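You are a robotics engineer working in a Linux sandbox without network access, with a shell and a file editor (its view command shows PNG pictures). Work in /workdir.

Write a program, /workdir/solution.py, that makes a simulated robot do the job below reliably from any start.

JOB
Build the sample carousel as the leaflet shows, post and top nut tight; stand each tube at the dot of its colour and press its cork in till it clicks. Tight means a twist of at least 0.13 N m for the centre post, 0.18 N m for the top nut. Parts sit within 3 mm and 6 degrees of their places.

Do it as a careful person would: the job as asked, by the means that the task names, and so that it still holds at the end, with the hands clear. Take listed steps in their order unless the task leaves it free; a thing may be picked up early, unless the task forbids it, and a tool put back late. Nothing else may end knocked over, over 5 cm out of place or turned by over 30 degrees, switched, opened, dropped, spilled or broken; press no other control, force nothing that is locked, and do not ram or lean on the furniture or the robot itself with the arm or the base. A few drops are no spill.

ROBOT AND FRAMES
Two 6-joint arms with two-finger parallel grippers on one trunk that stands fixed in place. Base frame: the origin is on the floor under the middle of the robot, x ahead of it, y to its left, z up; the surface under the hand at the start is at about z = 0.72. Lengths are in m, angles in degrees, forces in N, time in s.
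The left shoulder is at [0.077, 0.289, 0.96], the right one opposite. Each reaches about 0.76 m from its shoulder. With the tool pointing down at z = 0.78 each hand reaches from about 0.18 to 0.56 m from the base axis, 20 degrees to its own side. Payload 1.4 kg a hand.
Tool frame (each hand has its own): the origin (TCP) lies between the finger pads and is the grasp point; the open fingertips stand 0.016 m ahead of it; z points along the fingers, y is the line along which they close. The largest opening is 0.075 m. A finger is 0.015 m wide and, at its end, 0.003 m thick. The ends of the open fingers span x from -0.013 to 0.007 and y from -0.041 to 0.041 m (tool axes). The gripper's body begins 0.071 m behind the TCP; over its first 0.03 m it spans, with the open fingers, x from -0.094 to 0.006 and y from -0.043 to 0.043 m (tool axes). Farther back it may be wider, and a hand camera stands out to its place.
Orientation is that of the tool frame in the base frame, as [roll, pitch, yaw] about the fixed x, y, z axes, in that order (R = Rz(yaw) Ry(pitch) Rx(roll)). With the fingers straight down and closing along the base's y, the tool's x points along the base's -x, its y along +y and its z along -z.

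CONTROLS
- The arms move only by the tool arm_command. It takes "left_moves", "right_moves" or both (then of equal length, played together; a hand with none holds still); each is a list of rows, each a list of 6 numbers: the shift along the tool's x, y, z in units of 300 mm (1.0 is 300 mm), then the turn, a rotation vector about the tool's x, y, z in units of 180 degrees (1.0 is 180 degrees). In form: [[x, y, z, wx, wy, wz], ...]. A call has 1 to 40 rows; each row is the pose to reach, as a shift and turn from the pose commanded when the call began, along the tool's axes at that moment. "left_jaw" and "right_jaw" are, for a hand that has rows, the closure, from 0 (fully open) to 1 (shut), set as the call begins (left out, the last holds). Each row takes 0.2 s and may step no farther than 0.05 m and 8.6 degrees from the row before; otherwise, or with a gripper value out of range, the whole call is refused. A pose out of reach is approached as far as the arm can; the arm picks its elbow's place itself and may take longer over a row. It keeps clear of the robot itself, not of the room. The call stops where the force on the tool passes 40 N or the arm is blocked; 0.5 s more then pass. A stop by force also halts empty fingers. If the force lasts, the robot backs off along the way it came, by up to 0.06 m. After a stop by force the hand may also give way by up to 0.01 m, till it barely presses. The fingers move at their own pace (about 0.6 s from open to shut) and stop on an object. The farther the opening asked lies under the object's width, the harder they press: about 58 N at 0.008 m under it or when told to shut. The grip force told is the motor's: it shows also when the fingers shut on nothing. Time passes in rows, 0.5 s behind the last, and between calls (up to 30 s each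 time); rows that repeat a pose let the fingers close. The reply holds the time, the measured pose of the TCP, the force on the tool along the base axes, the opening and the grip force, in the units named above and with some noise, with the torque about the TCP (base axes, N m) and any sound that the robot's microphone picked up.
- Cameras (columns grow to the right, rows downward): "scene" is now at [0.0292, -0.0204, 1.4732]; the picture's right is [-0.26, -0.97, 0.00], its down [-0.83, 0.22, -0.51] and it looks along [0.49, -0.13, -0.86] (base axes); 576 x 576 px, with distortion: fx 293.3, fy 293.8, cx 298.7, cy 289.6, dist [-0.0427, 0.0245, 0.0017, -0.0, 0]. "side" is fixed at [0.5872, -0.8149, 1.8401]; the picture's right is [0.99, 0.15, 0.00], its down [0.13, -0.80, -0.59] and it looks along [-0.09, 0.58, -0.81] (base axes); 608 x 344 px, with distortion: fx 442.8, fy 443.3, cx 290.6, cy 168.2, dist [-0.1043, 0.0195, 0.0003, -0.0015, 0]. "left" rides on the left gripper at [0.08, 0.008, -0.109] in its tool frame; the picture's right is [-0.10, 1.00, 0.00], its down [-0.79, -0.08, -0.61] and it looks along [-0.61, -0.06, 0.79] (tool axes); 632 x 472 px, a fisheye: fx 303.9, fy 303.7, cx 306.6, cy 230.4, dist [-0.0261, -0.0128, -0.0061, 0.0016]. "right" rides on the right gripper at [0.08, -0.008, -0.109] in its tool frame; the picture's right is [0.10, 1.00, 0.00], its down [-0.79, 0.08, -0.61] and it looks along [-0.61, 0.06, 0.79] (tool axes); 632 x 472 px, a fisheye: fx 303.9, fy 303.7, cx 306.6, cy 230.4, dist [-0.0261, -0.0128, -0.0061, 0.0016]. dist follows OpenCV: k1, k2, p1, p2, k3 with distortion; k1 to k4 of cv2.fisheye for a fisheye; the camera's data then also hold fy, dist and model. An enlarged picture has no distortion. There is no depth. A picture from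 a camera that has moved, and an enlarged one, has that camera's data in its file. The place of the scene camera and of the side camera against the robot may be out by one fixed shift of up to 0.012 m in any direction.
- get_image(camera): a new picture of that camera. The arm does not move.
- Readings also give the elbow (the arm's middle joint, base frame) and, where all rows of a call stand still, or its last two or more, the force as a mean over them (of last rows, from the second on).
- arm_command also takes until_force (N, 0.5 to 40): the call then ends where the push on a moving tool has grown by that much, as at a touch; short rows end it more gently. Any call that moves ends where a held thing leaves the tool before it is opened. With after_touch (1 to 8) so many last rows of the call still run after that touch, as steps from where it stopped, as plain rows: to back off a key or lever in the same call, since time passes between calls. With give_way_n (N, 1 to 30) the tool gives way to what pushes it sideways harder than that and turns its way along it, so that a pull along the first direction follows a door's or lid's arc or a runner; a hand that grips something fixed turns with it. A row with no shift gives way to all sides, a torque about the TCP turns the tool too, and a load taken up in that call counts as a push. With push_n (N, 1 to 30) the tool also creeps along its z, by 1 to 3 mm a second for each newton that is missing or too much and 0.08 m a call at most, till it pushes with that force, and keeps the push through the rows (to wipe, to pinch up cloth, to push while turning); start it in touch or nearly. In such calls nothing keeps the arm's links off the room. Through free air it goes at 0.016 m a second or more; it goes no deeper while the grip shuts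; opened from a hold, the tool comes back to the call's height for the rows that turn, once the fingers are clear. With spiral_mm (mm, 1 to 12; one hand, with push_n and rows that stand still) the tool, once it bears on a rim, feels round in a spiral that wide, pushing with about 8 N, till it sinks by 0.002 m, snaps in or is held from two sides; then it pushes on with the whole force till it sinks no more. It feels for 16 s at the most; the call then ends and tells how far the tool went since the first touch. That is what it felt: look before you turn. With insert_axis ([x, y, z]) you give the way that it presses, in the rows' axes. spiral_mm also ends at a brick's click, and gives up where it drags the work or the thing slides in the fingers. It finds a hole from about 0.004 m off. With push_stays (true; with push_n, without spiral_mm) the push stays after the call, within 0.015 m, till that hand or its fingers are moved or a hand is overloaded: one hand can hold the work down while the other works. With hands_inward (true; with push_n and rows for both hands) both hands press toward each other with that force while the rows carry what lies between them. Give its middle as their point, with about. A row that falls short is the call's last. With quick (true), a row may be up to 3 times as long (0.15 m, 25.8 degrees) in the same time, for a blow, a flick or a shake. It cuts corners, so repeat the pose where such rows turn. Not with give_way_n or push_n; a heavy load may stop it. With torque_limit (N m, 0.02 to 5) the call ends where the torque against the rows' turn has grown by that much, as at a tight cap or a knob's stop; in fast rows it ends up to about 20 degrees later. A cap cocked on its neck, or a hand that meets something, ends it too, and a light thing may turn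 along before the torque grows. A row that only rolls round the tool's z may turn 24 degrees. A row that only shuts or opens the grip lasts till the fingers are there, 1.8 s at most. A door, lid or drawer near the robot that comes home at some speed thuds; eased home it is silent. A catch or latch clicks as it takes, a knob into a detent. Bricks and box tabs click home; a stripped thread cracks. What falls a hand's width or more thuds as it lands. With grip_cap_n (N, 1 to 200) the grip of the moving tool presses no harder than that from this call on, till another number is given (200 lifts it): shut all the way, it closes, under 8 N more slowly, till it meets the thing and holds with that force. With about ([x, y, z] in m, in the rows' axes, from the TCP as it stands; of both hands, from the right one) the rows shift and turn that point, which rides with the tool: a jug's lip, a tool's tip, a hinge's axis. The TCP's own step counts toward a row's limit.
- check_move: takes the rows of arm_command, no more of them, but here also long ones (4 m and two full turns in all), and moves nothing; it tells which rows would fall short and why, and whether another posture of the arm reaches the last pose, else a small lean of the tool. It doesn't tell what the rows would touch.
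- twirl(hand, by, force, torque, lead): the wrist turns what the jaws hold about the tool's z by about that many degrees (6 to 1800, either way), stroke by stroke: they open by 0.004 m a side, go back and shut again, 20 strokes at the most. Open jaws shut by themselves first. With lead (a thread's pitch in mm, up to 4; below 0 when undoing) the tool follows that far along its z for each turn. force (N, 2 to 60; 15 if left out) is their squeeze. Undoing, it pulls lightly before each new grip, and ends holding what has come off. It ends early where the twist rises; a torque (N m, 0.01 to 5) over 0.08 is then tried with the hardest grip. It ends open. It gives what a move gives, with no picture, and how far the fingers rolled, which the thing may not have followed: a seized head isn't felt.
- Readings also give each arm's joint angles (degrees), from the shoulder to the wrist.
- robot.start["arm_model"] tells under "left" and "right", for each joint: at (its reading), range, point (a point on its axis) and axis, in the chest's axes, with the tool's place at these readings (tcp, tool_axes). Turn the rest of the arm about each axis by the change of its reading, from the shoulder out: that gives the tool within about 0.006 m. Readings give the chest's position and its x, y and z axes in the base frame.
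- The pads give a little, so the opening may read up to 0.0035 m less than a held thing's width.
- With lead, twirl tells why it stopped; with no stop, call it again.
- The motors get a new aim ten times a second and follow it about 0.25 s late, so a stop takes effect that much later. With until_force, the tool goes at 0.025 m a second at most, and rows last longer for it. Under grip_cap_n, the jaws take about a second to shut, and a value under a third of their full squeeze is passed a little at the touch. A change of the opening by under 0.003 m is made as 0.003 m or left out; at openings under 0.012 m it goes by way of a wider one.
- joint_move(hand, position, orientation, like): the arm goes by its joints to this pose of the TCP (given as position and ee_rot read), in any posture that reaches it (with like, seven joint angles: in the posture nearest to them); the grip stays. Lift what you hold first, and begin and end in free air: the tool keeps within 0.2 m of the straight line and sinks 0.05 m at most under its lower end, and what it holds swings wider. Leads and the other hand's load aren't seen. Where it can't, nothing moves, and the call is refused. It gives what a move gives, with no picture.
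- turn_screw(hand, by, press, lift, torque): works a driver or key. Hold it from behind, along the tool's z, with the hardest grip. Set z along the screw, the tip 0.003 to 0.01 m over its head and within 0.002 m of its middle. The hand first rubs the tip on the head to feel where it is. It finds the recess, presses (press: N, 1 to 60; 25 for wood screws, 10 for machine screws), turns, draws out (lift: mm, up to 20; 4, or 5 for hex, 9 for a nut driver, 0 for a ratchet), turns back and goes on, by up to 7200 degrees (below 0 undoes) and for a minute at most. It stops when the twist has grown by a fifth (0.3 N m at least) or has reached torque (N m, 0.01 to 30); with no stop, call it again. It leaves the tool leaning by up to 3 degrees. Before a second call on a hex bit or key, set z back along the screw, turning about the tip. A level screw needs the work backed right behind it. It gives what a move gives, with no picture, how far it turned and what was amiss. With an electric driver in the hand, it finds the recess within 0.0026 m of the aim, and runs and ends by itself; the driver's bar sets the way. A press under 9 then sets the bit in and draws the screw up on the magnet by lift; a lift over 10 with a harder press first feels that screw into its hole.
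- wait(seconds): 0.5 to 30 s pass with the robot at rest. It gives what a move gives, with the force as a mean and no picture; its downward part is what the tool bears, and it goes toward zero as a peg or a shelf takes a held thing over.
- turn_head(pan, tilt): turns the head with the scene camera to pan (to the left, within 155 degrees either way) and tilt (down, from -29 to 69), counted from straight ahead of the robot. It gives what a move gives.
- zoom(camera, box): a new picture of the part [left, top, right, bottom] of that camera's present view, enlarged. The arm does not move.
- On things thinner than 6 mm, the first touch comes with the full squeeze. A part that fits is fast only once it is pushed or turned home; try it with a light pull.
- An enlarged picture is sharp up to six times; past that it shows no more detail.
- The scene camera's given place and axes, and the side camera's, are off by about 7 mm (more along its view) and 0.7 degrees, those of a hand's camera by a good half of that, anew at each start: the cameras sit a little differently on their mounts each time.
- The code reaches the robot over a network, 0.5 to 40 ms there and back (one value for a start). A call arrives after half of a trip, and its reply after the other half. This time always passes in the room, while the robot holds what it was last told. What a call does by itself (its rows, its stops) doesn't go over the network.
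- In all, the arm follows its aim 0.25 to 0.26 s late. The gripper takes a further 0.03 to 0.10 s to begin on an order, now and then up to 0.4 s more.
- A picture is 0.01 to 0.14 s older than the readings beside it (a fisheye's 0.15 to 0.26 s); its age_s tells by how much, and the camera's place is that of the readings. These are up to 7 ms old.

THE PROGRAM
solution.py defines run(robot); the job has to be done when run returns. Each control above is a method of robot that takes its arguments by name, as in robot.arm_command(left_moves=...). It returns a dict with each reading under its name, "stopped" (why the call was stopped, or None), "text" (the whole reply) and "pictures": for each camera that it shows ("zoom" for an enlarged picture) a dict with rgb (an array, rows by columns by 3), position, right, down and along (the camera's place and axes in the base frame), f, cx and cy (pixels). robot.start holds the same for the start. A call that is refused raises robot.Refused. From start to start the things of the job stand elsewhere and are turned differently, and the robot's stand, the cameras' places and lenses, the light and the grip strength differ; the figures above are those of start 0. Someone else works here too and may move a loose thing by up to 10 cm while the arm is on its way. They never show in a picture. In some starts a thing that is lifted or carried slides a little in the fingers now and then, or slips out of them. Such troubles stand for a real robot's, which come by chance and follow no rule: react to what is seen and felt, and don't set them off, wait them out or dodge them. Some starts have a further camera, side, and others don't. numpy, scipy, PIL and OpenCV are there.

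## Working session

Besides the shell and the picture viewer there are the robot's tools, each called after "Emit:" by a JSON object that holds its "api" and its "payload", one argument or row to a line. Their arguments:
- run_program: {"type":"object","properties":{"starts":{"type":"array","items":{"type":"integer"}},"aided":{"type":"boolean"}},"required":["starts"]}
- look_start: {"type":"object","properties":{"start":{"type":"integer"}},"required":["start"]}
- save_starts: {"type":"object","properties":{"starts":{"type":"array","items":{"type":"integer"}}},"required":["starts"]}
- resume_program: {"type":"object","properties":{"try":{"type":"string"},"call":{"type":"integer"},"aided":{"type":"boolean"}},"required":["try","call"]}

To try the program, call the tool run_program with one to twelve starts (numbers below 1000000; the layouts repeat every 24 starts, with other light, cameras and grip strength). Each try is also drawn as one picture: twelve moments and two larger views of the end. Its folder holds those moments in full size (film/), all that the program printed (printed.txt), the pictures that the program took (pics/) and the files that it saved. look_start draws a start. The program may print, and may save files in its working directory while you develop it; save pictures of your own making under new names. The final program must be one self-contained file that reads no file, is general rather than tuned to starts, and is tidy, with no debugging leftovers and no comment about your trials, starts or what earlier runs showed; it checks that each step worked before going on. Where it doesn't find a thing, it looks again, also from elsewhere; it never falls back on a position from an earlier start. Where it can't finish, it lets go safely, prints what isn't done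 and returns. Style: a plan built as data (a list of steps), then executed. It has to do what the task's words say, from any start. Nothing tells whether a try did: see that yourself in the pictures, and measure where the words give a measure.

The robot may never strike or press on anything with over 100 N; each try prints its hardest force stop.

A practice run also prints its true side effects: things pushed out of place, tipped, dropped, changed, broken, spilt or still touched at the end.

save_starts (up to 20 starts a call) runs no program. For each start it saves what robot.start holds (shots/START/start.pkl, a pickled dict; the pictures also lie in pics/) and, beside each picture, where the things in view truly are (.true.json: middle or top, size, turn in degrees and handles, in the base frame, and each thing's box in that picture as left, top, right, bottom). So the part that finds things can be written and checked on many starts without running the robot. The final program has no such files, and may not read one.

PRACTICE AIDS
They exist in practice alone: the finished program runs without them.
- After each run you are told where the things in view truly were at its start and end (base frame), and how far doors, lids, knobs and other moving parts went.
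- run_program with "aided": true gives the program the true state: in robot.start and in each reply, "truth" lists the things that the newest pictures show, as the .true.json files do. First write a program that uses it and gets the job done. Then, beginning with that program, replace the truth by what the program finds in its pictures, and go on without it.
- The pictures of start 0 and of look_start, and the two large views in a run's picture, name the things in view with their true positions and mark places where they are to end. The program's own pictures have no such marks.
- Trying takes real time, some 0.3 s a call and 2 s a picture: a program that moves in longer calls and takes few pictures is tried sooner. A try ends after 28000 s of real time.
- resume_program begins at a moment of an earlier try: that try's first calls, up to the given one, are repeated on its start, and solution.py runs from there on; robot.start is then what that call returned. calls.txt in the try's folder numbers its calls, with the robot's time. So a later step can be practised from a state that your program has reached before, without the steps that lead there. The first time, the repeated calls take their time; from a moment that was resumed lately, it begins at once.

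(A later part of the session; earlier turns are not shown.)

```bash
cd /workdir && cat src/40_world.py src/45_survey.py
```

```text
# ---------------------------------------------------------------------------
# What stands where, and ways for the hands that touch none of it
# ---------------------------------------------------------------------------

SHOULDER_PLATE = np.array([[-0.11, -0.425, 0.815], [0.145, 0.425, 0.85]])
BOARDS_BEHIND, BOARDS_TOP = 0.135, 0.995  # the leaflet and a second board lean away behind the base
OVER_ALL = TABLE + 0.16
GRAZE = 0.004  # heights are known so well that this much room above things is counted in addition


@dataclass(eq=False)
class Thing:
    kind: str
    shape: Shape
    pose: np.ndarray
    placed: bool = False
    examined: bool = False
    spare_grip: "Grip" = None

    @property
    def place(self):
        return self.pose[:3, 3]

    @property
    def middle(self):
        return carry(self.pose, self.shape.height / 2 * UP)

    @property
    def bottom(self):
        return self.place[2] - (0.0 if self.upright else self.shape.radius)

    @property
    def grip(self):
        return self.spare_grip or GRIPS[self.shape]

    @property
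    def headroom(self):
        """How far over the grip the fingertips are well clear of the part."""
        return self.shape.height - self.grip.height + 0.03

    @property
    def upright(self):
        return self.pose[2, 2] > 0.9

    def balls(self, pose):
        """Spheres (x, y, z, radius) that stand for the part when it is carried or lies."""
        radius, height = self.shape.radius, self.shape.height
        if radius > height:
            return np.c_[carry(pose, np.r_[ring(radius - 0.003, 0.003, 20), [0.003 * UP]]), np.full(21, 0.003)]
        heights = np.linspace(radius, max(radius, height - radius), 5)
        return np.c_[carry(pose, heights[:, None] * UP), np.full(5, radius)]

    def posts(self):
        """Upright cylinders (x, y, radius, top) that enclose the part where it is."""
        if self.upright:
            return [(*self.place[:2], radius, self.place[2] + top) for radius, _, top in self.shape.drums()]
        return [(x, y, radius + 0.001, z + radius) for x, y, z, radius in self.balls(self.pose)]

    def overlaps(self, other):
        mine, theirs = np.array(self.posts()), np.array(other.posts())
        apart = np.linalg.norm(mine[:, None, :2] - theirs[:, :2], axis=2) - mine[:, 2:3] - theirs[:, 2]
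        return ((apart < -0.008) & (theirs[:, 3] > self.bottom + 0.004)).any()


@lru_cache
def gripper_balls(opening):
    """Spheres (x, y, z, radius) in the tool's frame that stand for fingers, body, wrist and camera."""
    balls = [(x, y, -0.085, 0.02) for x in (-0.012, -0.044, -0.076) for y in (-0.028, 0, 0.028)]
    balls += [(x, y, -0.072, 0.016) for x in (-0.012, -0.044, -0.076) for y in (-0.072, -0.05, 0.05, 0.072)]
    balls += [(-0.044, 0, -0.125, 0.038), (0.087, 0, -0.116, 0.02), (0.055, 0, -0.118, 0.01), (0.03, 0, -0.118, 0.01)]
    for z in (0.0145, 0.007, -0.001, -0.011, -0.024, -0.04, -0.06):
        radius = np.interp(z, FINGER_LENGTH, FINGER_THICKNESS) / 2
        for x in np.linspace(FINGER_FRONT - radius, np.interp(z, FINGER_LENGTH, FINGER_BACK) + radius, 4):
            balls += [(x, side * (opening / 2 + radius), z, radius) for side in (-1, 1)]
    return np.array(balls)


def arm_balls(links, pose, gripper):
    """Spheres that stand for forearm, wrist motors and gripper."""
    elbow, wrist, side, roll = (T[:3, 3] for T in links[2:6])
    centres = np.r_[np.linspace(elbow, wrist, 5)[2:], [side, roll, carry(links[4], 0.07 * UP)]]
    return np.r_[np.c_[centres, [0.042] * 5 + [0.038]], np.c_[carry(pose, gripper[:, :3]), gripper[:, 3]]]


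def parking(hand):
    """The read pose in which a hand waits."""
    return frame(tool_axes(-15 * hand.sign, 0), [0.22, hand.sign * 0.26, 0.98])


def route(hand, A, B):
    """Poses from A to B, swinging round the shoulder, eased at both ends; without A."""
    def coordinates(T):
        bearing = hand.bearing(T[:3, 3])
        R = about(UP, -bearing) @ T[:3, :3] @ tool_axes(0, 0)
        return np.r_[bearing, length((T[:3, 3] - hand.root)[:2]), T[2, 3],
                     Rotation.from_matrix(R).as_euler("ZYX", degrees=True)]

    def between(share):
        bearing, radius, z, *angles = a + share * (b - a)
        R = about(UP, bearing) @ Rotation.from_euler("ZYX", angles, degrees=True).as_matrix() @ tool_axes(0, 0)
        return frame(R, np.r_[(hand.root + radius * toward(bearing))[:2], z])

    if max(gap(A, B)) < 1e-4:
        return []
    a, b = coordinates(A), coordinates(B)
    shares = np.linspace(0, 1, 9)
    coarse = [between(share) for share in shares]
    swings = np.abs(np.diff([hand.joints(pose) for pose in coarse], axis=0)).max(1).clip(0, 30)
    rows = np.cumsum([0] + [max(*np.divide(gap(P, Q), (0.04, 7.5)), swing / 10, 1e-3)
                            for P, Q, swing in zip(coarse, coarse[1:], swings)])
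    pace = np.r_[0.5, np.ones(math.ceil(rows[-1]) - 1), 0.5]
    return [between(share) for share in np.interp(np.cumsum(pace) / pace.sum(), rows / rows[-1], shares)]


def overpasses(start, goal):
    """Corners for ways straight up, across and straight down, ever higher."""
    for height in np.arange(min(start[2, 3], goal[2, 3]), max(start[2, 3], goal[2, 3], 0.96) + 0.03, 0.025):
        yield [shifted(T, max(0.0, height - T[2, 3]) * UP) for T in (start, goal)]


def detours(hand, start, goal):
    """Corners for ways that swerve at random, and at last for those that begin with a return to the parking pose."""
    chance = np.random.default_rng(0)
    for _ in range(200):
        A, B = (shifted(T, chance.uniform([-0.08, -0.08, 0], [0.05, 0.08, 0.15]) * chance.random())
                for T in (start, goal))
        across = route(hand, A, B)
        middle = shifted(across[len(across) // 2], chance.uniform([-0.12, -0.1, -0.03], [0.1, 0.1, 0.14]))
        yield [A, turned(middle, about(UP, chance.uniform(-30, 30)), middle[:3, 3]), B]
    yield from overpasses(parking(hand), goal)


class World:
    """The things on the table and the two hands, of which one is parked while the other works."""

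    def __init__(self, hands):
        self.hands = hands
        self.parked_balls = {hand: arm_balls(hand.links(hand.joints(parking(hand))), parking(hand),
                                             gripper_balls(FULL_OPENING)) for hand in hands}
        self.things = []
        self.may_lie, self.misses, self.corked = {"post"}, [], set()
        self.clutter, self.bare = np.zeros((0, 4)), np.zeros((0, 2))
        self.floor, self.first_extent, self.boards = OVER_ALL, None, None
        self.directions = ring(1.0, 0, 8)[:, :2]
        self.extent = 0.6 * self.directions[:, 0] + 0.28 * np.abs(self.directions[:, 1])

    def resting(self, *ignore):
        held = [hand.load for hand in self.hands]
        return [thing for thing in self.things if thing not in ignore and thing not in held]

    def loose(self, kind):
        return [thing for thing in self.things if thing.kind == kind and not thing.placed]

    def get(self, kind):
        for thing in self.things:
            if thing.kind == kind:
                return thing
        raise Trouble(f"the {kind} is not to be seen")

    def miss(self, thing):
        """Notes that a part is not where it was thought to be, or cannot be taken there."""
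        thing.placed = thing.examined = False
        self.misses.append((thing.kind, thing.middle))

    def trust(self, thing):
        """How likely a part is at a place: less so where it has been missed, or far from where the parts began."""
        misses = sum(kind == thing.kind and length(place - thing.middle) < 0.025 for kind, place in self.misses)
        astray = (self.directions @ thing.middle[:2] - self.first_extent).max() if self.boards else 0.0
        return 0.5 ** (misses + max(0.0, astray) / 0.1)

    def outline(self):
        """How far the parts reach in each direction."""
        posts = np.array([post for thing in self.things for post in thing.posts()])
        return (posts[:, :2] @ self.directions.T + posts[:, 2:3]).max(0) + [0, 0.04] * 4

    def fence(self, table_yaw):
        """Takes the parts' outline, along the table's edges, as the limit beyond which unknown things may stand."""
        if self.boards is None:
            self.directions = (ring(1.0, 0, 8) @ about(UP, table_yaw).T)[:, :2]
            self.first_extent = self.outline()
            base = self.directions @ self.get("base").place[:2]
            behind = np.argmin(self.first_extent - base)
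            self.boards = self.directions[behind], base[behind] + BOARDS_BEHIND
        self.extent, self.floor = np.maximum(self.first_extent, self.outline()), TABLE

    def apart(self, balls, ignore=()):
        """Each sphere's distance from the things on the table."""
        posts = np.array([post for thing in self.resting(*ignore) for post in thing.posts()] + list(self.clutter))
        posts = posts.reshape(-1, 4)
        aside = np.linalg.norm(balls[:, None, :2] - posts[:, :2], axis=2) - posts[:, 2]
        above = balls[:, 2:3] - posts[:, 3] + GRAZE
        distances = np.hypot(aside.clip(0), above.clip(0)) + np.maximum(aside, above).clip(None, 0)
        return distances.min(1, initial=1.0) - balls[:, 3]

    def room(self, balls, ignore=()):
        """Each sphere's distance from the table, the things on it, the boards and, counted short, the fence."""
        centres, radii = balls[:, :3], balls[:, 3]
        leeway = np.interp(centres[:, 2] - TABLE, [0.02, 0.08, 0.3, 0.34], [0.025, 0.06, 0.06, 0.09])
        shoulders = np.max([self.directions @ hand.root[:2] for hand in self.hands], axis=0)
        limits = np.maximum(self.extent + leeway[:, None], shoulders + 0.08)
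        fence = (limits - centres[:, :2] @ self.directions.T).min(1)
        distances = [centres[:, 2] - self.floor + GRAZE, np.minimum(fence, 0.4 * fence + 0.6 * radii)]
        if self.boards:
            behind, limit = self.boards
            distances.append(np.hypot((limit - centres[:, :2] @ behind).clip(0), (centres[:, 2] - BOARDS_TOP).clip(0)))
        return np.minimum(np.min(distances, axis=0) - radii, self.apart(balls, ignore))

    def own_room(self, hand, balls, links):
        """The spheres' room from the robot itself, beyond what it insists on. It reckons that by its readings."""
        centres, others = balls[:, :3], self.parked_balls[self.other(hand)]
        shoulder, elbow = links[1][:3, 3], links[2][:3, 3]
        upper_arm = np.r_[np.linspace(hand.root - 0.06 * UP, shoulder, 5), np.linspace(shoulder, elbow, 10)]
        distances = [np.linalg.norm(centres - centres.clip(*SHOULDER_PLATE), axis=1) - 0.018,
                     np.linalg.norm(centres[:, None] - upper_arm, axis=2).min(1) - 0.032,
                     (np.linalg.norm(centres[:, None] - others[:, :3], axis=2) - others[:, 3]).min(1) - 0.027]
        return np.min(distances - balls[:, 3])

    def clearance(self, hand, poses, opening, ignore=(), with_load=False, postures=None, slack=3.0):
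        """The least room that the arm has at any of the poses; negative if one leaves its joints too little slack."""
        gripper, all_balls, least = gripper_balls(opening), [], math.inf
        for pose, joints in zip(poses, postures or map(hand.posture, poses)):
            if hand.slack(joints) < slack:
                return -1.0
            balls, links = arm_balls(hand.links(joints, hand.flaws), pose, gripper), hand.links(joints)
            if with_load and hand.load:
                balls = np.r_[balls, hand.load.balls(pose @ hand.load_pose)]
            as_read = np.c_[carry(links[-1] @ inverse(pose), balls[:, :3]), balls[:, 3]]
            least = min(least, self.own_room(hand, as_read, links))
            all_balls.append(balls)
        return float(min(least, self.room(np.concatenate(all_balls), ignore).min()))

    def other(self, hand):
        return self.hands[self.hands[0] is hand]

    def way(self, hand, goal, opening):
        """Poses that lead to the goal as directly as is well clear of everything; or None."""
        start = hand.pose
        room = partial(self.clearance, hand, opening=opening, with_load=True)

        def no_worse_than(end):
            """A test of the leg next to one end of the way, where room may be short."""
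            room_there = partial(room, slack=min(3.0, hand.slack(hand.posture(end)) - 1))
            need = min(0.002, room_there([end]) - 0.002)
            return lambda leg: not leg or room_there(leg) > need

        def ways(all_corners):
            for corners in all_corners:
                if room(corners) > 0:
                    up, *legs, down = (route(hand, A, B) for A, B in zip([start] + corners, corners + [goal]))
                    across = sum(legs, [])
                    clear = room(corners[:1] + across)
                    if clear > 0 and leaves(up) and arrives(down):
                        yield clear - 0.0001 * len(up + down), up + across + down or [goal]

        if room([goal], slack=0) < -0.01:
            return None
        leaves, arrives = no_worse_than(start), no_worse_than(goal)
        best = best_of(ways(overpasses(start, goal)), 0.014)
        return best_of(itertools.chain([best], ways(detours(hand, start, goal))), 0.006)[1]

    def move(self, hand, goal, opening=None):
        hand.goal = goal
        for _ in range(3):
            poses = self.way(hand, goal, hand.opening if opening is None else opening)
            if poses is None:
                raise Trouble(f"no free way for the {hand.side} hand")
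            hand.anchor()
            hand.play([hand.to_read(pose) for pose in poses], opening)
            hand.come_to_rest()
            distance, angle = gap(hand.pose, goal)
            if distance < 0.015 and angle < 4:
                return
        raise Trouble(f"the {hand.side} hand does not get where it should")

    def park(self, hand):
        if gap(hand.read, parking(hand))[0] > 0.02:
            self.move(hand, parking(hand) @ hand.distortion(parking(hand)))

    def travel(self, hand, goal, opening=None):
        self.park(self.other(hand))
        self.move(hand, goal, opening)


def viewpoint(hand, target, axes, distance, off_axis=12.0):
    """The tool's pose from which its camera sees the target at a distance, off_axis degrees from the fingers' way."""
    sight = axes @ about([0, 1, 0], -off_axis) @ UP
    return frame(axes, target - distance * sight - axes @ hand.eye[:3, 3])


# ---------------------------------------------------------------------------
# Finding the loose parts by colour and outline in several views
# ---------------------------------------------------------------------------

@dataclass(frozen=True)
class Kind:
    """How a part looks. tint: logs of its brightness, red over green and yellow over blue, against the table's."""

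    shape: Shape
    tint: tuple
    core: tuple  # radius, foot and top of the region that shows this tint
    count: int = 1
    spread: float = 0.04
    shading: float = 0.5

    @property
    def middle(self):
        return (self.core[1] + self.core[2]) / 2

    def core_points(self):
        radius, foot, top = self.core
        return np.concatenate([ring(radius, z, 8) for z in np.linspace(foot, top, 3)])

    def likeness(self, tints):
        strength = length(self.tint[1:])
        a, b = unit(self.tint[1:])
        scales = np.array([[1 / self.shading, 0, 0], np.r_[0, a, b] / (self.spread + 0.3 * strength),
                           np.r_[0, -b, a] / (self.spread + 0.08 * strength)], np.float32)
        return np.exp(-0.5 * (((tints - np.float32(self.tint)) @ scales.T) ** 2).sum(-1))


LABELS = {"green": (-0.7, -0.3, 0.28), "yellow": (-0.35, 0.2, 1.07), "red": (-0.9, 0.85, 0.48),
          "purple": (-0.35, 0.3, -0.39), "orange": (-0.5, 0.55, 1.0), "blue": (-0.55, -0.35, -0.66),
          "pink": (-0.2, 0.45, 0.04)}
KINDS = {"disc": Kind(DISC, (0.19, 0.18, 0.34), (0.03, 0.004, 0.006)),
         **{f"{colour} tube": Kind(TUBE, tint, (0.008, 0.033, 0.055), shading=0.75) for colour, tint in LABELS.items()},
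         "post": Kind(POST, (-0.1, 0.2, 0.75), (0.007, 0.008, 0.044)),
         "nut": Kind(NUT, (-0.6, 0.27, 0.24), (0.009, 0.016, 0.03)),
         "cork": Kind(CORK, (-0.05, 0.27, 0.45), (0.01, 0.016, 0.024), 7)}
BARE_TABLE = Kind(None, (0, 0.01, 0.02), None, spread=0.1)


def resting_poses(kind, place, step=None):
    """The ways in which a part may stand at a place; with a step in degrees, also those in which it may lie there."""
    if kind.shape is DISC:
        return [frame(about(UP, yaw), place) for yaw in np.arange(0, 360 / 7, 360 / 7 / 12)]
    poses = [frame(p=place)]
    for yaw in range(0, 360, step) if step else ():
        R = about(UP, yaw) @ about([0, 1, 0], 90)
        poses.append(frame(R, place + kind.shape.radius * UP - R[:, 2] * kind.middle))
    return poses


def doubt_at_rest(shape, pose):
    """How far a part that rests on the table or in the rack may be from its supposed pose."""
    if pose[2, 2] > 0.9:
        return [0.01, 0.01, 0.002 if shape is TUBE else 0.001, 0.003, 0.003, 0.1 if shape in (BASE, DISC) else 1e-6]
    return [0.001, 0.01, 0.01, 0.2, 0.003, 1e-6]


def not_racked(things):
    """The things that cannot be standing in the rack."""
    return [thing for thing in things if thing.shape is not TUBE or not thing.upright]


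class Survey:
    """Wide views of the table from several places."""

    def __init__(self, views, base):
        self.plan = Plan(base[:2, 3] - [0.36, 0.5], base[:2, 3] + [0.45, 0.56], 0.003)
        for view in views:
            self.mask(view)
        cells = self.plan.points(TABLE)
        distance = np.linalg.norm(cells - base[:3, 3], axis=2)
        bare = (distance > 0.105) & (distance < 0.17) & ((cells - base[:3, 3]) @ base[:3, 3] < -0.02)
        for _ in range(2):
            self.views, self.tints = [], []
            for view in views:
                self.add(view, cells[bare][::3])
            bare = (self.likeness(BARE_TABLE, cells) > 0.45) & (distance < 0.4)

    @staticmethod
    def mask(view):
        """Marks the gripper and the dark corners of the lens as blind."""
        pixels = np.moveaxis(np.mgrid[2:view.size[0]:4, 2:view.size[1]:4], 0, -1)
        off_centre = np.linalg.norm(pixels - view.centre, axis=2) > 0.97 * view.focal[0]
        covered = gripper_hides(view, carry(view.camera, view.rays(pixels.reshape(-1, 2))), 0.003)
        view.blind = cv2.resize((off_centre | covered.reshape(off_centre.shape)).T.astype(np.float32), tuple(view.size))

    def add(self, view, bare_points):
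        """Takes in a view, its colours measured against those of the bare table."""
        pixels = view.project(bare_points)
        pixels = pixels[view.shows(pixels, 3)]
        if len(pixels) >= 50:
            logs = np.log(view.smooth(0.8) + 8)
            red, green, blue = np.moveaxis(logs - np.median(sample(logs, pixels), axis=0), 2, 0)
            self.tints.append(np.dstack([(red + green + blue) / 3, red - green, (red + green) / 2 - blue]))
            self.views.append(view)

    def likenesses(self, kind, points):
        """Per view, how much the points look like a kind of part, and whether it shows them."""
        pixels = [view.project(points).astype(np.float32) for view in self.views]
        shown = np.array([view.shows(at, 2) for view, at in zip(self.views, pixels)])
        return np.array([kind.likeness(sample(tints, at)) for tints, at in zip(self.tints, pixels)]) * shown, shown

    def likeness(self, kind, points):
        likenesses, shown = self.likenesses(kind, points)
        return likenesses.sum(0) / (shown.sum(0) + 0.7)

    def heights(self, things, margin):
        """For each cell of the plan, the top of the table or of the highest of the things there."""
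        heights = np.full(self.plan.xy.shape[:2], TABLE)
        for x, y, radius, top in (post for thing in things for post in thing.posts()):
            heights = np.maximum(heights, top * (np.linalg.norm(self.plan.xy - [x, y], axis=2) < radius + margin))
        return heights

    def under(self, things, margin):
        return self.heights(things, margin) > TABLE

    def candidates(self, kind, level, height, others):
        """Free places on a level over which, at a height, something has the colour of a kind of part."""
        likeness = self.likeness(kind, self.plan.points(level + height)).astype(np.float32)
        likeness[self.heights(others, 0.002) != level] = 0
        inner, outer = (cv2.GaussianBlur(likeness, (0, 0), size * kind.shape.radius / self.plan.cell)
                        for size in (0.5, 1.5))
        cells = peaks(inner - 0.8 * outer, 6, 0.02)[:4 + 2 * kind.count]
        return [self.plan.place(cell, level) for cell in cells]

    def nearest(self, place):
        """The four views that show a place best."""
        return sorted(self.views, key=lambda view: (not view.shows(view.project(place), 20),
                                                    length(view.camera[:3, 3] - place)))[:4]

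    def judge(self, kind, poses, others):
        """A mark for a part near one of several poses at one place, and its best pose there."""
        place = poses[0][:3, 3]
        nearest = self.nearest(place)
        radius = 0.022 if poses[0][2, 2] < 0.5 else 0.007 if kind.shape.height < 0.05 else 0.009
        found = [search(kind.shape, pose, nearest, radius, others) for pose in poses]
        pose = max(found, key=lambda result: result[1])[0]
        pose = fit(kind.shape, pose, nearest, doubt_at_rest(kind.shape, pose), others, (0.003, 0.0015))[0]
        edges = search(kind.shape, pose, nearest, 0.0008, others)[1]
        pose[2, 3] = max(pose[2, 3], place[2])
        return edges * math.sqrt(self.likeness(kind, carry(pose, kind.core_points())).mean()), pose

    def trials(self, kind, may_lie, others):
        """For each place at which a kind of part may be, its poses there. One that may lie may be on the carousel."""
        if kind.shape is DISC:  # its rim tells its middle better than its colour does
            for place in self.candidates(kind, TABLE, kind.middle, others):
                yield resting_poses(kind, search(DISC, frame(p=place), self.nearest(place), 0.04, others)[0][:3, 3])
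            return
        for level in [TABLE] + [thing.posts()[0][3] for thing in others if may_lie and thing.shape in (BASE, DISC)]:
            for place in self.candidates(kind, level, kind.middle, others):
                yield resting_poses(kind, place)
            for place in self.candidates(kind, level, kind.shape.radius, others) if may_lie else ():
                yield resting_poses(kind, place, 12)[1:]

    def options(self, name, may_lie, others):
        """Marks and things for the places at which a kind of part may be, and is borne by what is under it."""
        kind, heights = KINDS[name], self.heights(others, -0.01).T.astype(np.float32)
        for poses in self.trials(kind, may_lie, others):
            mark, pose = self.judge(kind, poses, others)
            thing = Thing(name, kind.shape, pose)
            cell = (carry(pose, kind.middle * UP)[:2] - self.plan.low) / self.plan.cell
            if sample(heights, cell) > thing.bottom - 0.01:
                yield mark, thing

    def find(self, wanted, others, may_lie, trust):
        """The wanted parts, so many of each kind, with their marks; the best mark, times trust, wins each place."""
        options = [option for name in wanted if wanted[name] for option in self.options(name, name in may_lie, others)]
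        found, taken = [], list(others)
        for mark, thing in sorted(options, key=lambda option: -option[0] * trust(option[1])):
            if sum(other.kind == thing.kind for other, _ in found) < wanted[thing.kind]:
                if mark > 0.04 and not any(map(thing.overlaps, taken)):
                    found.append((thing, mark))
                    taken.append(thing)
        return found

    def table_yaw(self):
        """The direction across the longest straight edge of the bare table."""
        slopes = np.dstack(np.gradient(self.likeness(BARE_TABLE, self.plan.points(TABLE)))).reshape(-1, 2)

        def sharpness(yaw):
            across = toward(yaw)[:2]
            lines = (self.plan.xy @ across).ravel() / (3 * self.plan.cell)
            return np.square(np.bincount((lines - lines.min()).astype(int), slopes @ across)).sum()

        return max(range(-90, 90), key=sharpness)

    def bare(self, things):
        """Places between the parts at which the table is bare or has only a part on it."""
        bare = (self.likeness(BARE_TABLE, self.plan.points(TABLE)) > 0.3) | self.under(not_racked(things), 0.015)
        cells = cv2.erode(bare.astype(np.uint8), cv2.getStructuringElement(cv2.MORPH_ELLIPSE, (17, 17)))[::3, ::3] > 0
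        places, directions = self.plan.xy[::3, ::3][cells], ring(1.0, 0, 36)[:, :2]
        extent = np.max([directions @ thing.place[:2] for thing in things], axis=0)
        return places[(places @ directions.T < extent).all(1)]

    def clutter(self, things):
        """Upright cylinders (x, y, radius, top) over what else stands between the parts, such as the rack."""
        likenesses, shown = self.likenesses(BARE_TABLE, self.plan.points(TABLE))
        taken = (likenesses.max(0) < 0.1) & (shown.sum(0) >= 2)
        distances = [np.linalg.norm(self.plan.xy - thing.place[:2], axis=2) for thing in things]
        taken &= (np.min(distances, axis=0) < 0.14) & ~self.under(not_racked(things), 0.006)
        cells = cv2.erode(taken.astype(np.uint8), np.ones((7, 7), np.uint8))[::3, ::3] > 0
        places = self.plan.xy[::3, ::3][cells]
        return np.c_[places, np.full(len(places), 0.014), np.full(len(places), TABLE + 0.032)]
```

```bash
cd /workdir && cat src/25_shapes.py; cat dev/t94.py; cat dev/t93.py; cat dev/t92.py
```

```text
# ---------------------------------------------------------------------------
# The parts, and fitting their outlines to pictures
# ---------------------------------------------------------------------------

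TABLE = 0.72
BASE_TOP, DOT_CIRCLE, POCKET_CIRCLE = 0.02, 0.079, 0.052
HUES = {"green": 125, "yellow": 48, "red": 0, "purple": 275, "orange": 25, "blue": 220, "pink": 335}
COLOURS = list(HUES)


@dataclass(frozen=True)
class Shape:
    """A turned part: (radius, height) along its outside from the foot up, and flat rings (x, y, z, radius)."""

    profile: tuple
    rings: tuple = ()
    clear_above: float = 1.0
    holes: tuple = ()

    @property
    def height(self):
        return self.profile[-1][1]

    @property
    def radius(self):
        return max(r for r, _ in self.profile)

    @property
    def least_share(self):
        """The agreement with a picture from which on the part counts as seen; the edges of glass are faint."""
        return 0.25 if self.clear_above > self.height else 0.2

    def drums(self):
        """(radius, foot, top) of the cylinders that lie within the part."""
        return [(min(r0, r1), z0, z1) for (r0, z0), (r1, z1) in zip(self.profile, self.profile[1:]) if z1 > z0]

    def hull(self, pose, margin=0.0):
        r = self.radius + margin
        return carry(pose, np.r_[ring(r, -margin, 12), ring(r, self.height + margin, 12)])

    def outline(self, eye, spacing=0.002):
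        """Points on the edges as seen from eye, and the directions of these edges."""
        points, directions = [], []
        for x, y, z, r in [(0, 0, z, r) for r, z in self.profile] + list(self.rings + self.holes):
            circle = ring(1.0, 0, int(np.clip(2 * np.pi * r / spacing, 12, 60)))
            points.append(r * circle + [x, y, z])
            directions.append(np.cross(UP, circle))
        for (r0, z0), (r1, z1) in zip(self.profile, self.profile[1:]):
            if z1 - z0 < 2 * spacing:
                continue
            cosine = (r0 + (r1 - r0) * (eye[2] - z0) / (z1 - z0)) / max(length(eye[:2]), 1e-6)
            steps = np.linspace(0, 1, int((z1 - z0) / spacing) + 2)[1:-1, None]
            for side in (-1, 1) if abs(cosine) < 1 else ():
                out = toward(heading(eye) + side * math.degrees(math.acos(cosine)))
                foot, top = r0 * out + z0 * UP, r1 * out + z1 * UP
                points.append(foot + steps * (top - foot))
                directions.append(np.tile(unit(top - foot), (len(steps), 1)))
        return np.concatenate(points), np.concatenate(directions)

    def hides(self, pose, points, eye, swell=-0.0002):
        """Which points of the room the part, standing at pose, hides from eye."""
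        start = carry(inverse(pose), points)
        way = carry(inverse(pose), eye) - start
        way[np.abs(way[:, 2]) < 1e-9, 2] = 1e-9
        nearest = -(start[:, :2] * way[:, :2]).sum(1) / ((way[:, :2] ** 2).sum(1) + 1e-12)
        hidden = np.zeros(len(start), bool)
        for radius, foot, top in self.drums():
            levels = np.array([[foot + 1e-5], [min(top, self.clear_above) - 1e-5]])
            ends = np.sort((levels - start[:, 2]) / way[:, 2], axis=0).clip(0, 1)
            closest = start[:, :2] + nearest.clip(*ends)[:, None] * way[:, :2]
            hits = (ends[1] > ends[0]) & (np.linalg.norm(closest, axis=1) < radius + swell)
            for x, y, _, bore in self.holes:
                off_bore = np.linalg.norm(start[:, :2] + ends[..., None] * way[:, :2] - [x, y], axis=2)
                hits &= off_bore.max(0) > bore - swell
            hidden |= hits
        return hidden


@dataclass
class Stack:
    """Parts that are fixed to each other, as pairs of shape and pose."""

    parts: list

    def outline(self, eye):
        outlines = [(T, *shape.outline(carry(inverse(T), eye))) for shape, T in self.parts]
        return (np.concatenate([carry(T, points) for T, points, _ in outlines]),
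                np.concatenate([directions @ T[:3, :3].T for T, _, directions in outlines]))

    def hides(self, pose, points, eye):
        return np.any([shape.hides(pose @ T, points, eye) for shape, T in self.parts], axis=0)


def seven(circle, z, radius):
    return tuple((*point, radius) for point in ring(circle, z, 7))


def millimetres(*pairs):
    return tuple((radius / 1000, height / 1000) for radius, height in pairs)


BASE = Shape(millimetres((89.7, 0), (89.7, 20)),
             seven(DOT_CIRCLE, BASE_TOP, 0.0085) + seven(POCKET_CIRCLE, BASE_TOP, 0.0132))
POST = Shape(millimetres((10.95, 0), (10.95, 50), (2.9, 50), (2.9, 75.45), (2, 77)))
DISC = Shape(millimetres((71.7, 0), (71.7, 6), (10.4, 6), (10.4, 18)),
             ((0, 0, 0.018, 0.0034),), holes=seven(POCKET_CIRCLE, 0.006, 0.01365))
NUT = Shape(millimetres((10, 0), (10, 12), (15, 17), (15, 30), (12, 34)))
TUBE = Shape(millimetres((12.5, 0), (12.7, 24.8), (12.7, 61.7), (12.5, 95)), ((0, 0, 0.0788, 0.0107),), 0.0788)
CORK = Shape(millimetres((9.2, 0), (10.3, 2.7), (10.3, 12), (15, 12), (15, 24.5), (13.5, 26)))
FINISHED_CAROUSEL = Shape(millimetres((72, 0), (72, 123)))

FINGER_LENGTH = np.array([-110, -52, -36, -20, -9, 0, 8, 14, 16]) / 1000
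FINGER_BACK = np.array([-94, -94, -50, -30.7, -23.4, -17.6, -10.4, -4.9, -3]) / 1000
FINGER_THICKNESS = np.array([26, 26, 17.9, 11.1, 7.1, 5.8, 4.2, 3.2, 2.8]) / 1000
FINGER_FRONT, BODY_FRONT = 0.005, -0.056


@dataclass
class Fingers:
    """The fingers' outline in the tool's frame, as the hand's own camera sees it."""

    opening: float

    def outline(self, eye):
        outer = np.c_[np.full(6, FINGER_FRONT), FINGER_THICKNESS[2:-1], FINGER_LENGTH[2:-1]]
        inner = np.c_[FINGER_BACK[3:-1], np.zeros(5), FINGER_LENGTH[3:-1]]
        tip = np.array([[FINGER_FRONT, 0.0022, 0.015], [FINGER_FRONT, 0.0003, 0.015]])
        lines = [(line + [0, self.opening / 2, 0]) * [1, side, 1] for line in (outer, inner, tip) for side in (-1, 1)]
        pieces = [piece for line in lines for piece in zip(line, line[1:])]
        return (np.concatenate([np.linspace(a, b, 8)[1:-1] for a, b in pieces]),
                np.repeat([unit(b - a) for a, b in pieces], 6, axis=0))

    def hides(self, pose, points, eye):
        return np.zeros(len(points), bool)


def gripper_hides(view, points, margin=0.002):
    """Which points of the room lie behind the fingers or the body of the hand that took the view."""
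    eye = (inverse(view.tool) @ view.camera)[:3, 3]
    rays = unit(carry(inverse(view.tool), points) - eye)
    depths = np.arange(0.07, 0.19, 0.003)
    x, y, z = (eye + rays[:, None] * depths[:, None]).T
    before = depths[:, None] < np.linalg.norm(points - view.camera[:3, 3], axis=1) - margin
    aside = np.abs(y) - view.opening / 2
    finger = (aside > -margin / 2) & (aside < np.interp(z, FINGER_LENGTH, FINGER_THICKNESS) + margin)
    within = (x < FINGER_FRONT + margin) & (x > np.interp(z, FINGER_LENGTH, FINGER_BACK) - margin)
    return (before & within & (z < FINGER_LENGTH[-1] + margin) & (finger | (z < BODY_FRONT))).any(0)


def doubled(normals):
    x, y = normals[..., 0], normals[..., 1]
    return np.stack([x * x - y * y, 2 * x * y], -1)


def seen_outline(shape, pose, view, others=()):
    """The outline points that the view shows: in the part's frame, as pixels, and their normals there."""
    eye = view.camera[:3, 3]
    local, directions = shape.outline(carry(inverse(pose), eye))
    points = carry(pose, local)
    pixels = view.project(points)
    along = view.project(carry(pose, local + 1e-4 * directions)) - pixels
    keep = view.shows(pixels, 4) & ~shape.hides(pose, points, eye)
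    for other in others:
        keep &= ~other.shape.hides(other.pose, points, eye, 0.0008)
    if view.tool is not None:
        keep &= ~gripper_hides(view, points)
    return local[keep], pixels[keep], unit(along[keep, ::-1] * [1, -1])


def pixels_per_metre(view, point):
    return view.focal[0] / length(point - view.camera[:3, 3])


def search(shape, pose, views, radius, others=(), across=UP):
    """The pose, shifted across a direction by up to radius, whose outline meets the most edges; and how well."""
    step = max(0.0008, radius / 20)
    shifts = np.mgrid[-radius:radius + 1e-6:step, -radius:radius + 1e-6:step, 0:1].reshape(3, -1).T
    shifts = shifts @ aligning(UP, unit(across)).T
    total, count = -0.05 * np.linalg.norm(shifts, axis=1) / radius, 0.2
    for view in views:
        local, _, normals = seen_outline(shape, pose, view, others)
        if len(local) >= 15:
            edges = view.edges(max(1, round(0.6 * step * pixels_per_metre(view, pose[:3, 3]))))
            moved = view.project(carry(pose, local) + shifts[:, None])
            total, count = total + (sample(edges, moved) * doubled(normals)).sum(2).mean(1), count + 1
    return shifted(pose, shifts[total.argmax()]), total.max() / count


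def nearest_edges(image, pixels, normals, reach):
    """How far along each normal the best edge within reach lies, and how steep it is."""
    steps = np.arange(-reach - 1.5, reach + 1.6, 0.5)
    profiles = sample(image, pixels[:, None] + steps[:, None] * normals[:, None])
    slopes = np.linalg.norm(profiles[:, 2:] - profiles[:, :-2], axis=2)
    before, at, after = slopes[:, :-2], slopes[:, 1:-1], slopes[:, 2:]
    crests = np.sqrt(at) * (at >= np.maximum(before, after)) * np.exp(-(steps[2:-2] / reach) ** 2)
    best = np.arange(len(pixels)), crests.argmax(1)
    fine = (before[best] - after[best]) / np.minimum(2 * (before[best] - 2 * at[best] + after[best]), -1e-6)
    return steps[2:-2][best[1]] + 0.5 * fine.clip(-1, 1), at[best] * (crests[best] > 0)


def on_edges(shape, pose, view, others):
    """For each outline point that the view shows, how well it lies along an edge (up to 1), and its normal."""
    _, pixels, normals = seen_outline(shape, pose, view, others)
    edges = view.edges(max(1, round(0.0003 * pixels_per_metre(view, pose[:3, 3]))))
    return (sample(edges, pixels) * doubled(normals)).sum(1), normals


def agreement(shape, pose, views, others=()):
    """How much of the outline lies along edges, counted for the direction in which the least of it does."""
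    shares = []
    for marks, normals in (on_edges(shape, pose, view, others) for view in views):
        if len(marks) >= 15:
            weights = (normals @ ring(1.0, 0, 24)[:12, :2].T) ** 4
            shares.append((marks @ weights / (weights.sum(0) + 1)).min())
    return float(np.mean(shares)) if shares else 0.0


def fit(shape, pose, views, doubt, others=(), reaches=(0.002, 0.0012, 0.0007, 0.0005), prior=None):
    """Moves the pose until the outline lies on the views' edges; also tells its agreement with them.

    doubt is how far off the prior, or else the pose, may be: three shifts and three turns in the part's axes.
    """
    first = pose if prior is None else prior
    for reach in np.repeat(reaches, 2):
        stiffness = np.diag(1 / np.square(doubt))
        pull = stiffness @ twist_of(inverse(pose) @ first)
        for view in views:
            local, pixels, normals = seen_outline(shape, pose, view, others)
            if len(local) < 15:
                continue
            scale = pixels_per_metre(view, pose[:3, 3])
            image = view.smooth(max(1.0, round(0.00025 * scale, 0)))
            offsets, steepness = nearest_edges(image, pixels, normals, max(reach * scale, 1.5))
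            effect = np.stack([((view.project(carry(pose @ nudge(e), local)) - pixels) * normals).sum(1)
                               for e in 1e-5 * np.eye(6)], 1) / 1e-5
            clear = np.clip(steepness - 1, 0, 2) / 2
            weights = clear / (1 + (2.5 * offsets / (reach * scale)) ** 2) * 30 / len(local) / (0.0002 * scale) ** 2
            stiffness += effect.T @ (effect * weights[:, None])
            pull += effect.T @ (offsets * weights)
        pose = pose @ nudge(np.linalg.solve(stiffness, pull))
    return pose, agreement(shape, pose, views, others)


def sight(shape, guesses, view, radius, doubt, others=()):
    """Pose and agreement of a part that lies within radius of one of the guesses; doubt(pose) is as for fit.

    The first guess is the likeliest, and wins where another agrees only a little better.
    """
    across = view.camera[:3, 3] - guesses[0][:3, 3]
    found = [(*search(shape, guess, [view], radius, others, across), guess) for guess in guesses]
    fits = [fit(shape, pose, [view], doubt(guess), others, prior=guess)
            for pose, _, guess in found[:1] + sorted(found[1:], key=lambda result: -result[1])[:3]]
    best = max(fits, key=lambda result: result[1])
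    return best if best[1] > fits[0][1] + 0.04 else fits[0]


def right_way_round(shape, pose, middle, view, doubt, others):
    """Of a lying part's two directions, the one for which the view shows more edges and lacks fewer."""
    other_way = sight(shape, [turned(pose, about(UP, 180), carry(pose, middle * UP))], view, 0.005, doubt, others)[0]
    return max(pose, other_way, key=lambda either: (on_edges(shape, either, view, others)[0] - 0.35).sum())
from t92 import *
P='../runs/036_start151/pics/'
fs=sorted((f for f in glob.glob(P+'*_zoom.png') if 230<int(f.split('/')[-1].split('_')[0])<560),key=lambda f:int(f.split('/')[-1].split('_')[0]))
print([f.split('/')[-1][:3] for f in fs])
for f in fs[int(sys.argv[1])::2]:
    v=pic(f); best=None
    D=Thing('disc',DISC,np.eye(4)); st=Stack([(BASE,np.eye(4)),(DISC,frame(p=.0706*UP))])
    gs=[frame(about(UP,y),[.42,-.055,.72]) for y in (177,181,173,169,185)]
    p,s=sight(st,gs,v,.03,lambda _:[.02]*3+[.06,.06,.1])
    p,s=fit(st,p,[v],[.02]*3+[.06,.06,.1],reaches=(.004,.003,.002,.001))
    D.pose=p@frame(p=.0706*UP); b,sb=fit(BASE,p,[v],[.01]*3+[.04,.04,.1],[D],reaches=(.003,.002,.001,.0005))
    ds=[fit(DISC,b@frame(about(UP,y),.0706*UP),[v],[.001,.001,.002,.015,.015,.05]) for y in (-4,-2,0,2,4)]; d,sd=max(ds,key=lambda r:r[1])
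    print(f.split('/')[-1][:3],'stack %.2f base %.2f disc %.2f'%(s,sb,sd),'base at',(b[:3,3]*1e3).round(),'yaw %.1f'%wrap(heading(b[:3,0])-180),'disc rel %.1f'%wrap(heading((inverse(b)@d)[:3,0]),360/7),flush=True)
from t23 import *
for p in ((.15,-.045),(.14,-.047),(.13,-.05),(.15,-.15),(.14,-.25),(.16,.1)):
    W=getw(104)
    for h in W.hands: at(h,parking(h))
    for name in ['post','disc','nut']+TUBES:
        t=W.get(name); t.pose=SEATS[name].pose(W); t.placed=True
    t=W.loose('cork')[0]; t.pose=frame(p=[*p,TABLE]); W.fence(0); t0=time.time()
    here=Station(W,t,t.pose); print(p,[(h.side[0],l,round(here.hold(h,l).mark)) for h in W.hands for l in LEANS if here.hold(h,l).mark>-99])
    print('   ',sim(W,t,CORK_SEATS['red tube']),'%.0fs'%(time.time()-t0))
W=getw(104); W.floor=OVER_ALL
for h in W.hands:
  at(h,parking(h))
  for x,y,z,az,lean in ((.3,.1,.95,0,-24),(.3,.1,.95,-30,-24),(.3,.14,.93,0,-30),(.3,.14,.93,-20,-30),(.28,.14,.95,-20,-20),(.28,.2,.95,-10,-20)):
    P=frame(tool_axes(az*h.sign,lean),[x,y*h.sign,z]); print(h.side,x,y,z,az,lean,h.posture(P).round(),round(h.slack(h.posture(P))),round(W.clearance(h,[P],.075)*1e3),bool(W.way(h,P,.075)))
from t22 import *
import json,glob
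from PIL import Image
def pic(f):
    d=json.load(open(f[:-4]+'.json')); d['rgb']=np.array(Image.open(f).convert('RGB')); return View(d,'x')
def hit(v,px,z):
    r=v.camera[:3,:3]@v.rays([px])[0]; o=v.camera[:3,3]; return o+r*(z-o[2])/r[2]
if __name__=='__main__':
    P='../runs/036_start148/pics/'
    v=pic(P+'1542_left.png'); print(hit(v,(37*1.58,44*1.58),.74))
    v=pic(P+'805_left.png'); print([hit(v,(x*1.58,y*1.58),.74).round(3) for x,y in ((37,44),(58,42),(97,32),(79,56),(109,51),(168,44))])
    v=pic(P+'797_zoom.png'); print(hit(v,(400*1.58,90*1.58),.74),hit(v,(200*1.58,150*1.58),.74))
    W=getw(104); out=[]
    for aside in (0,.05,-.04):
        plan=Plan((0.05,-.5),(.8,.65),.005); n=np.zeros(plan.xy.shape[:2])
        for h in W.hands:
            for x,y,z,az,lean in LOOKOUTS:
                v=copy.copy(h.lens); v.tool=frame(tool_axes(az*h.sign,lean),[x,(y+aside)*h.sign,z]); v.camera=v.tool@h.eye; v.opening=.075; Survey.mask(v)
                n+=v.shows(v.project(plan.points(.74)),3)
        out.append(n)
        print(aside); print('     '+' '.join('%3d'%(y*100) for y in plan.xy[0,::10,1]))
        for i in range(6,56,6): print('%.2f'%plan.xy[i,0,0],' '.join('%3d'%k for k in n[i,::10]))
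```

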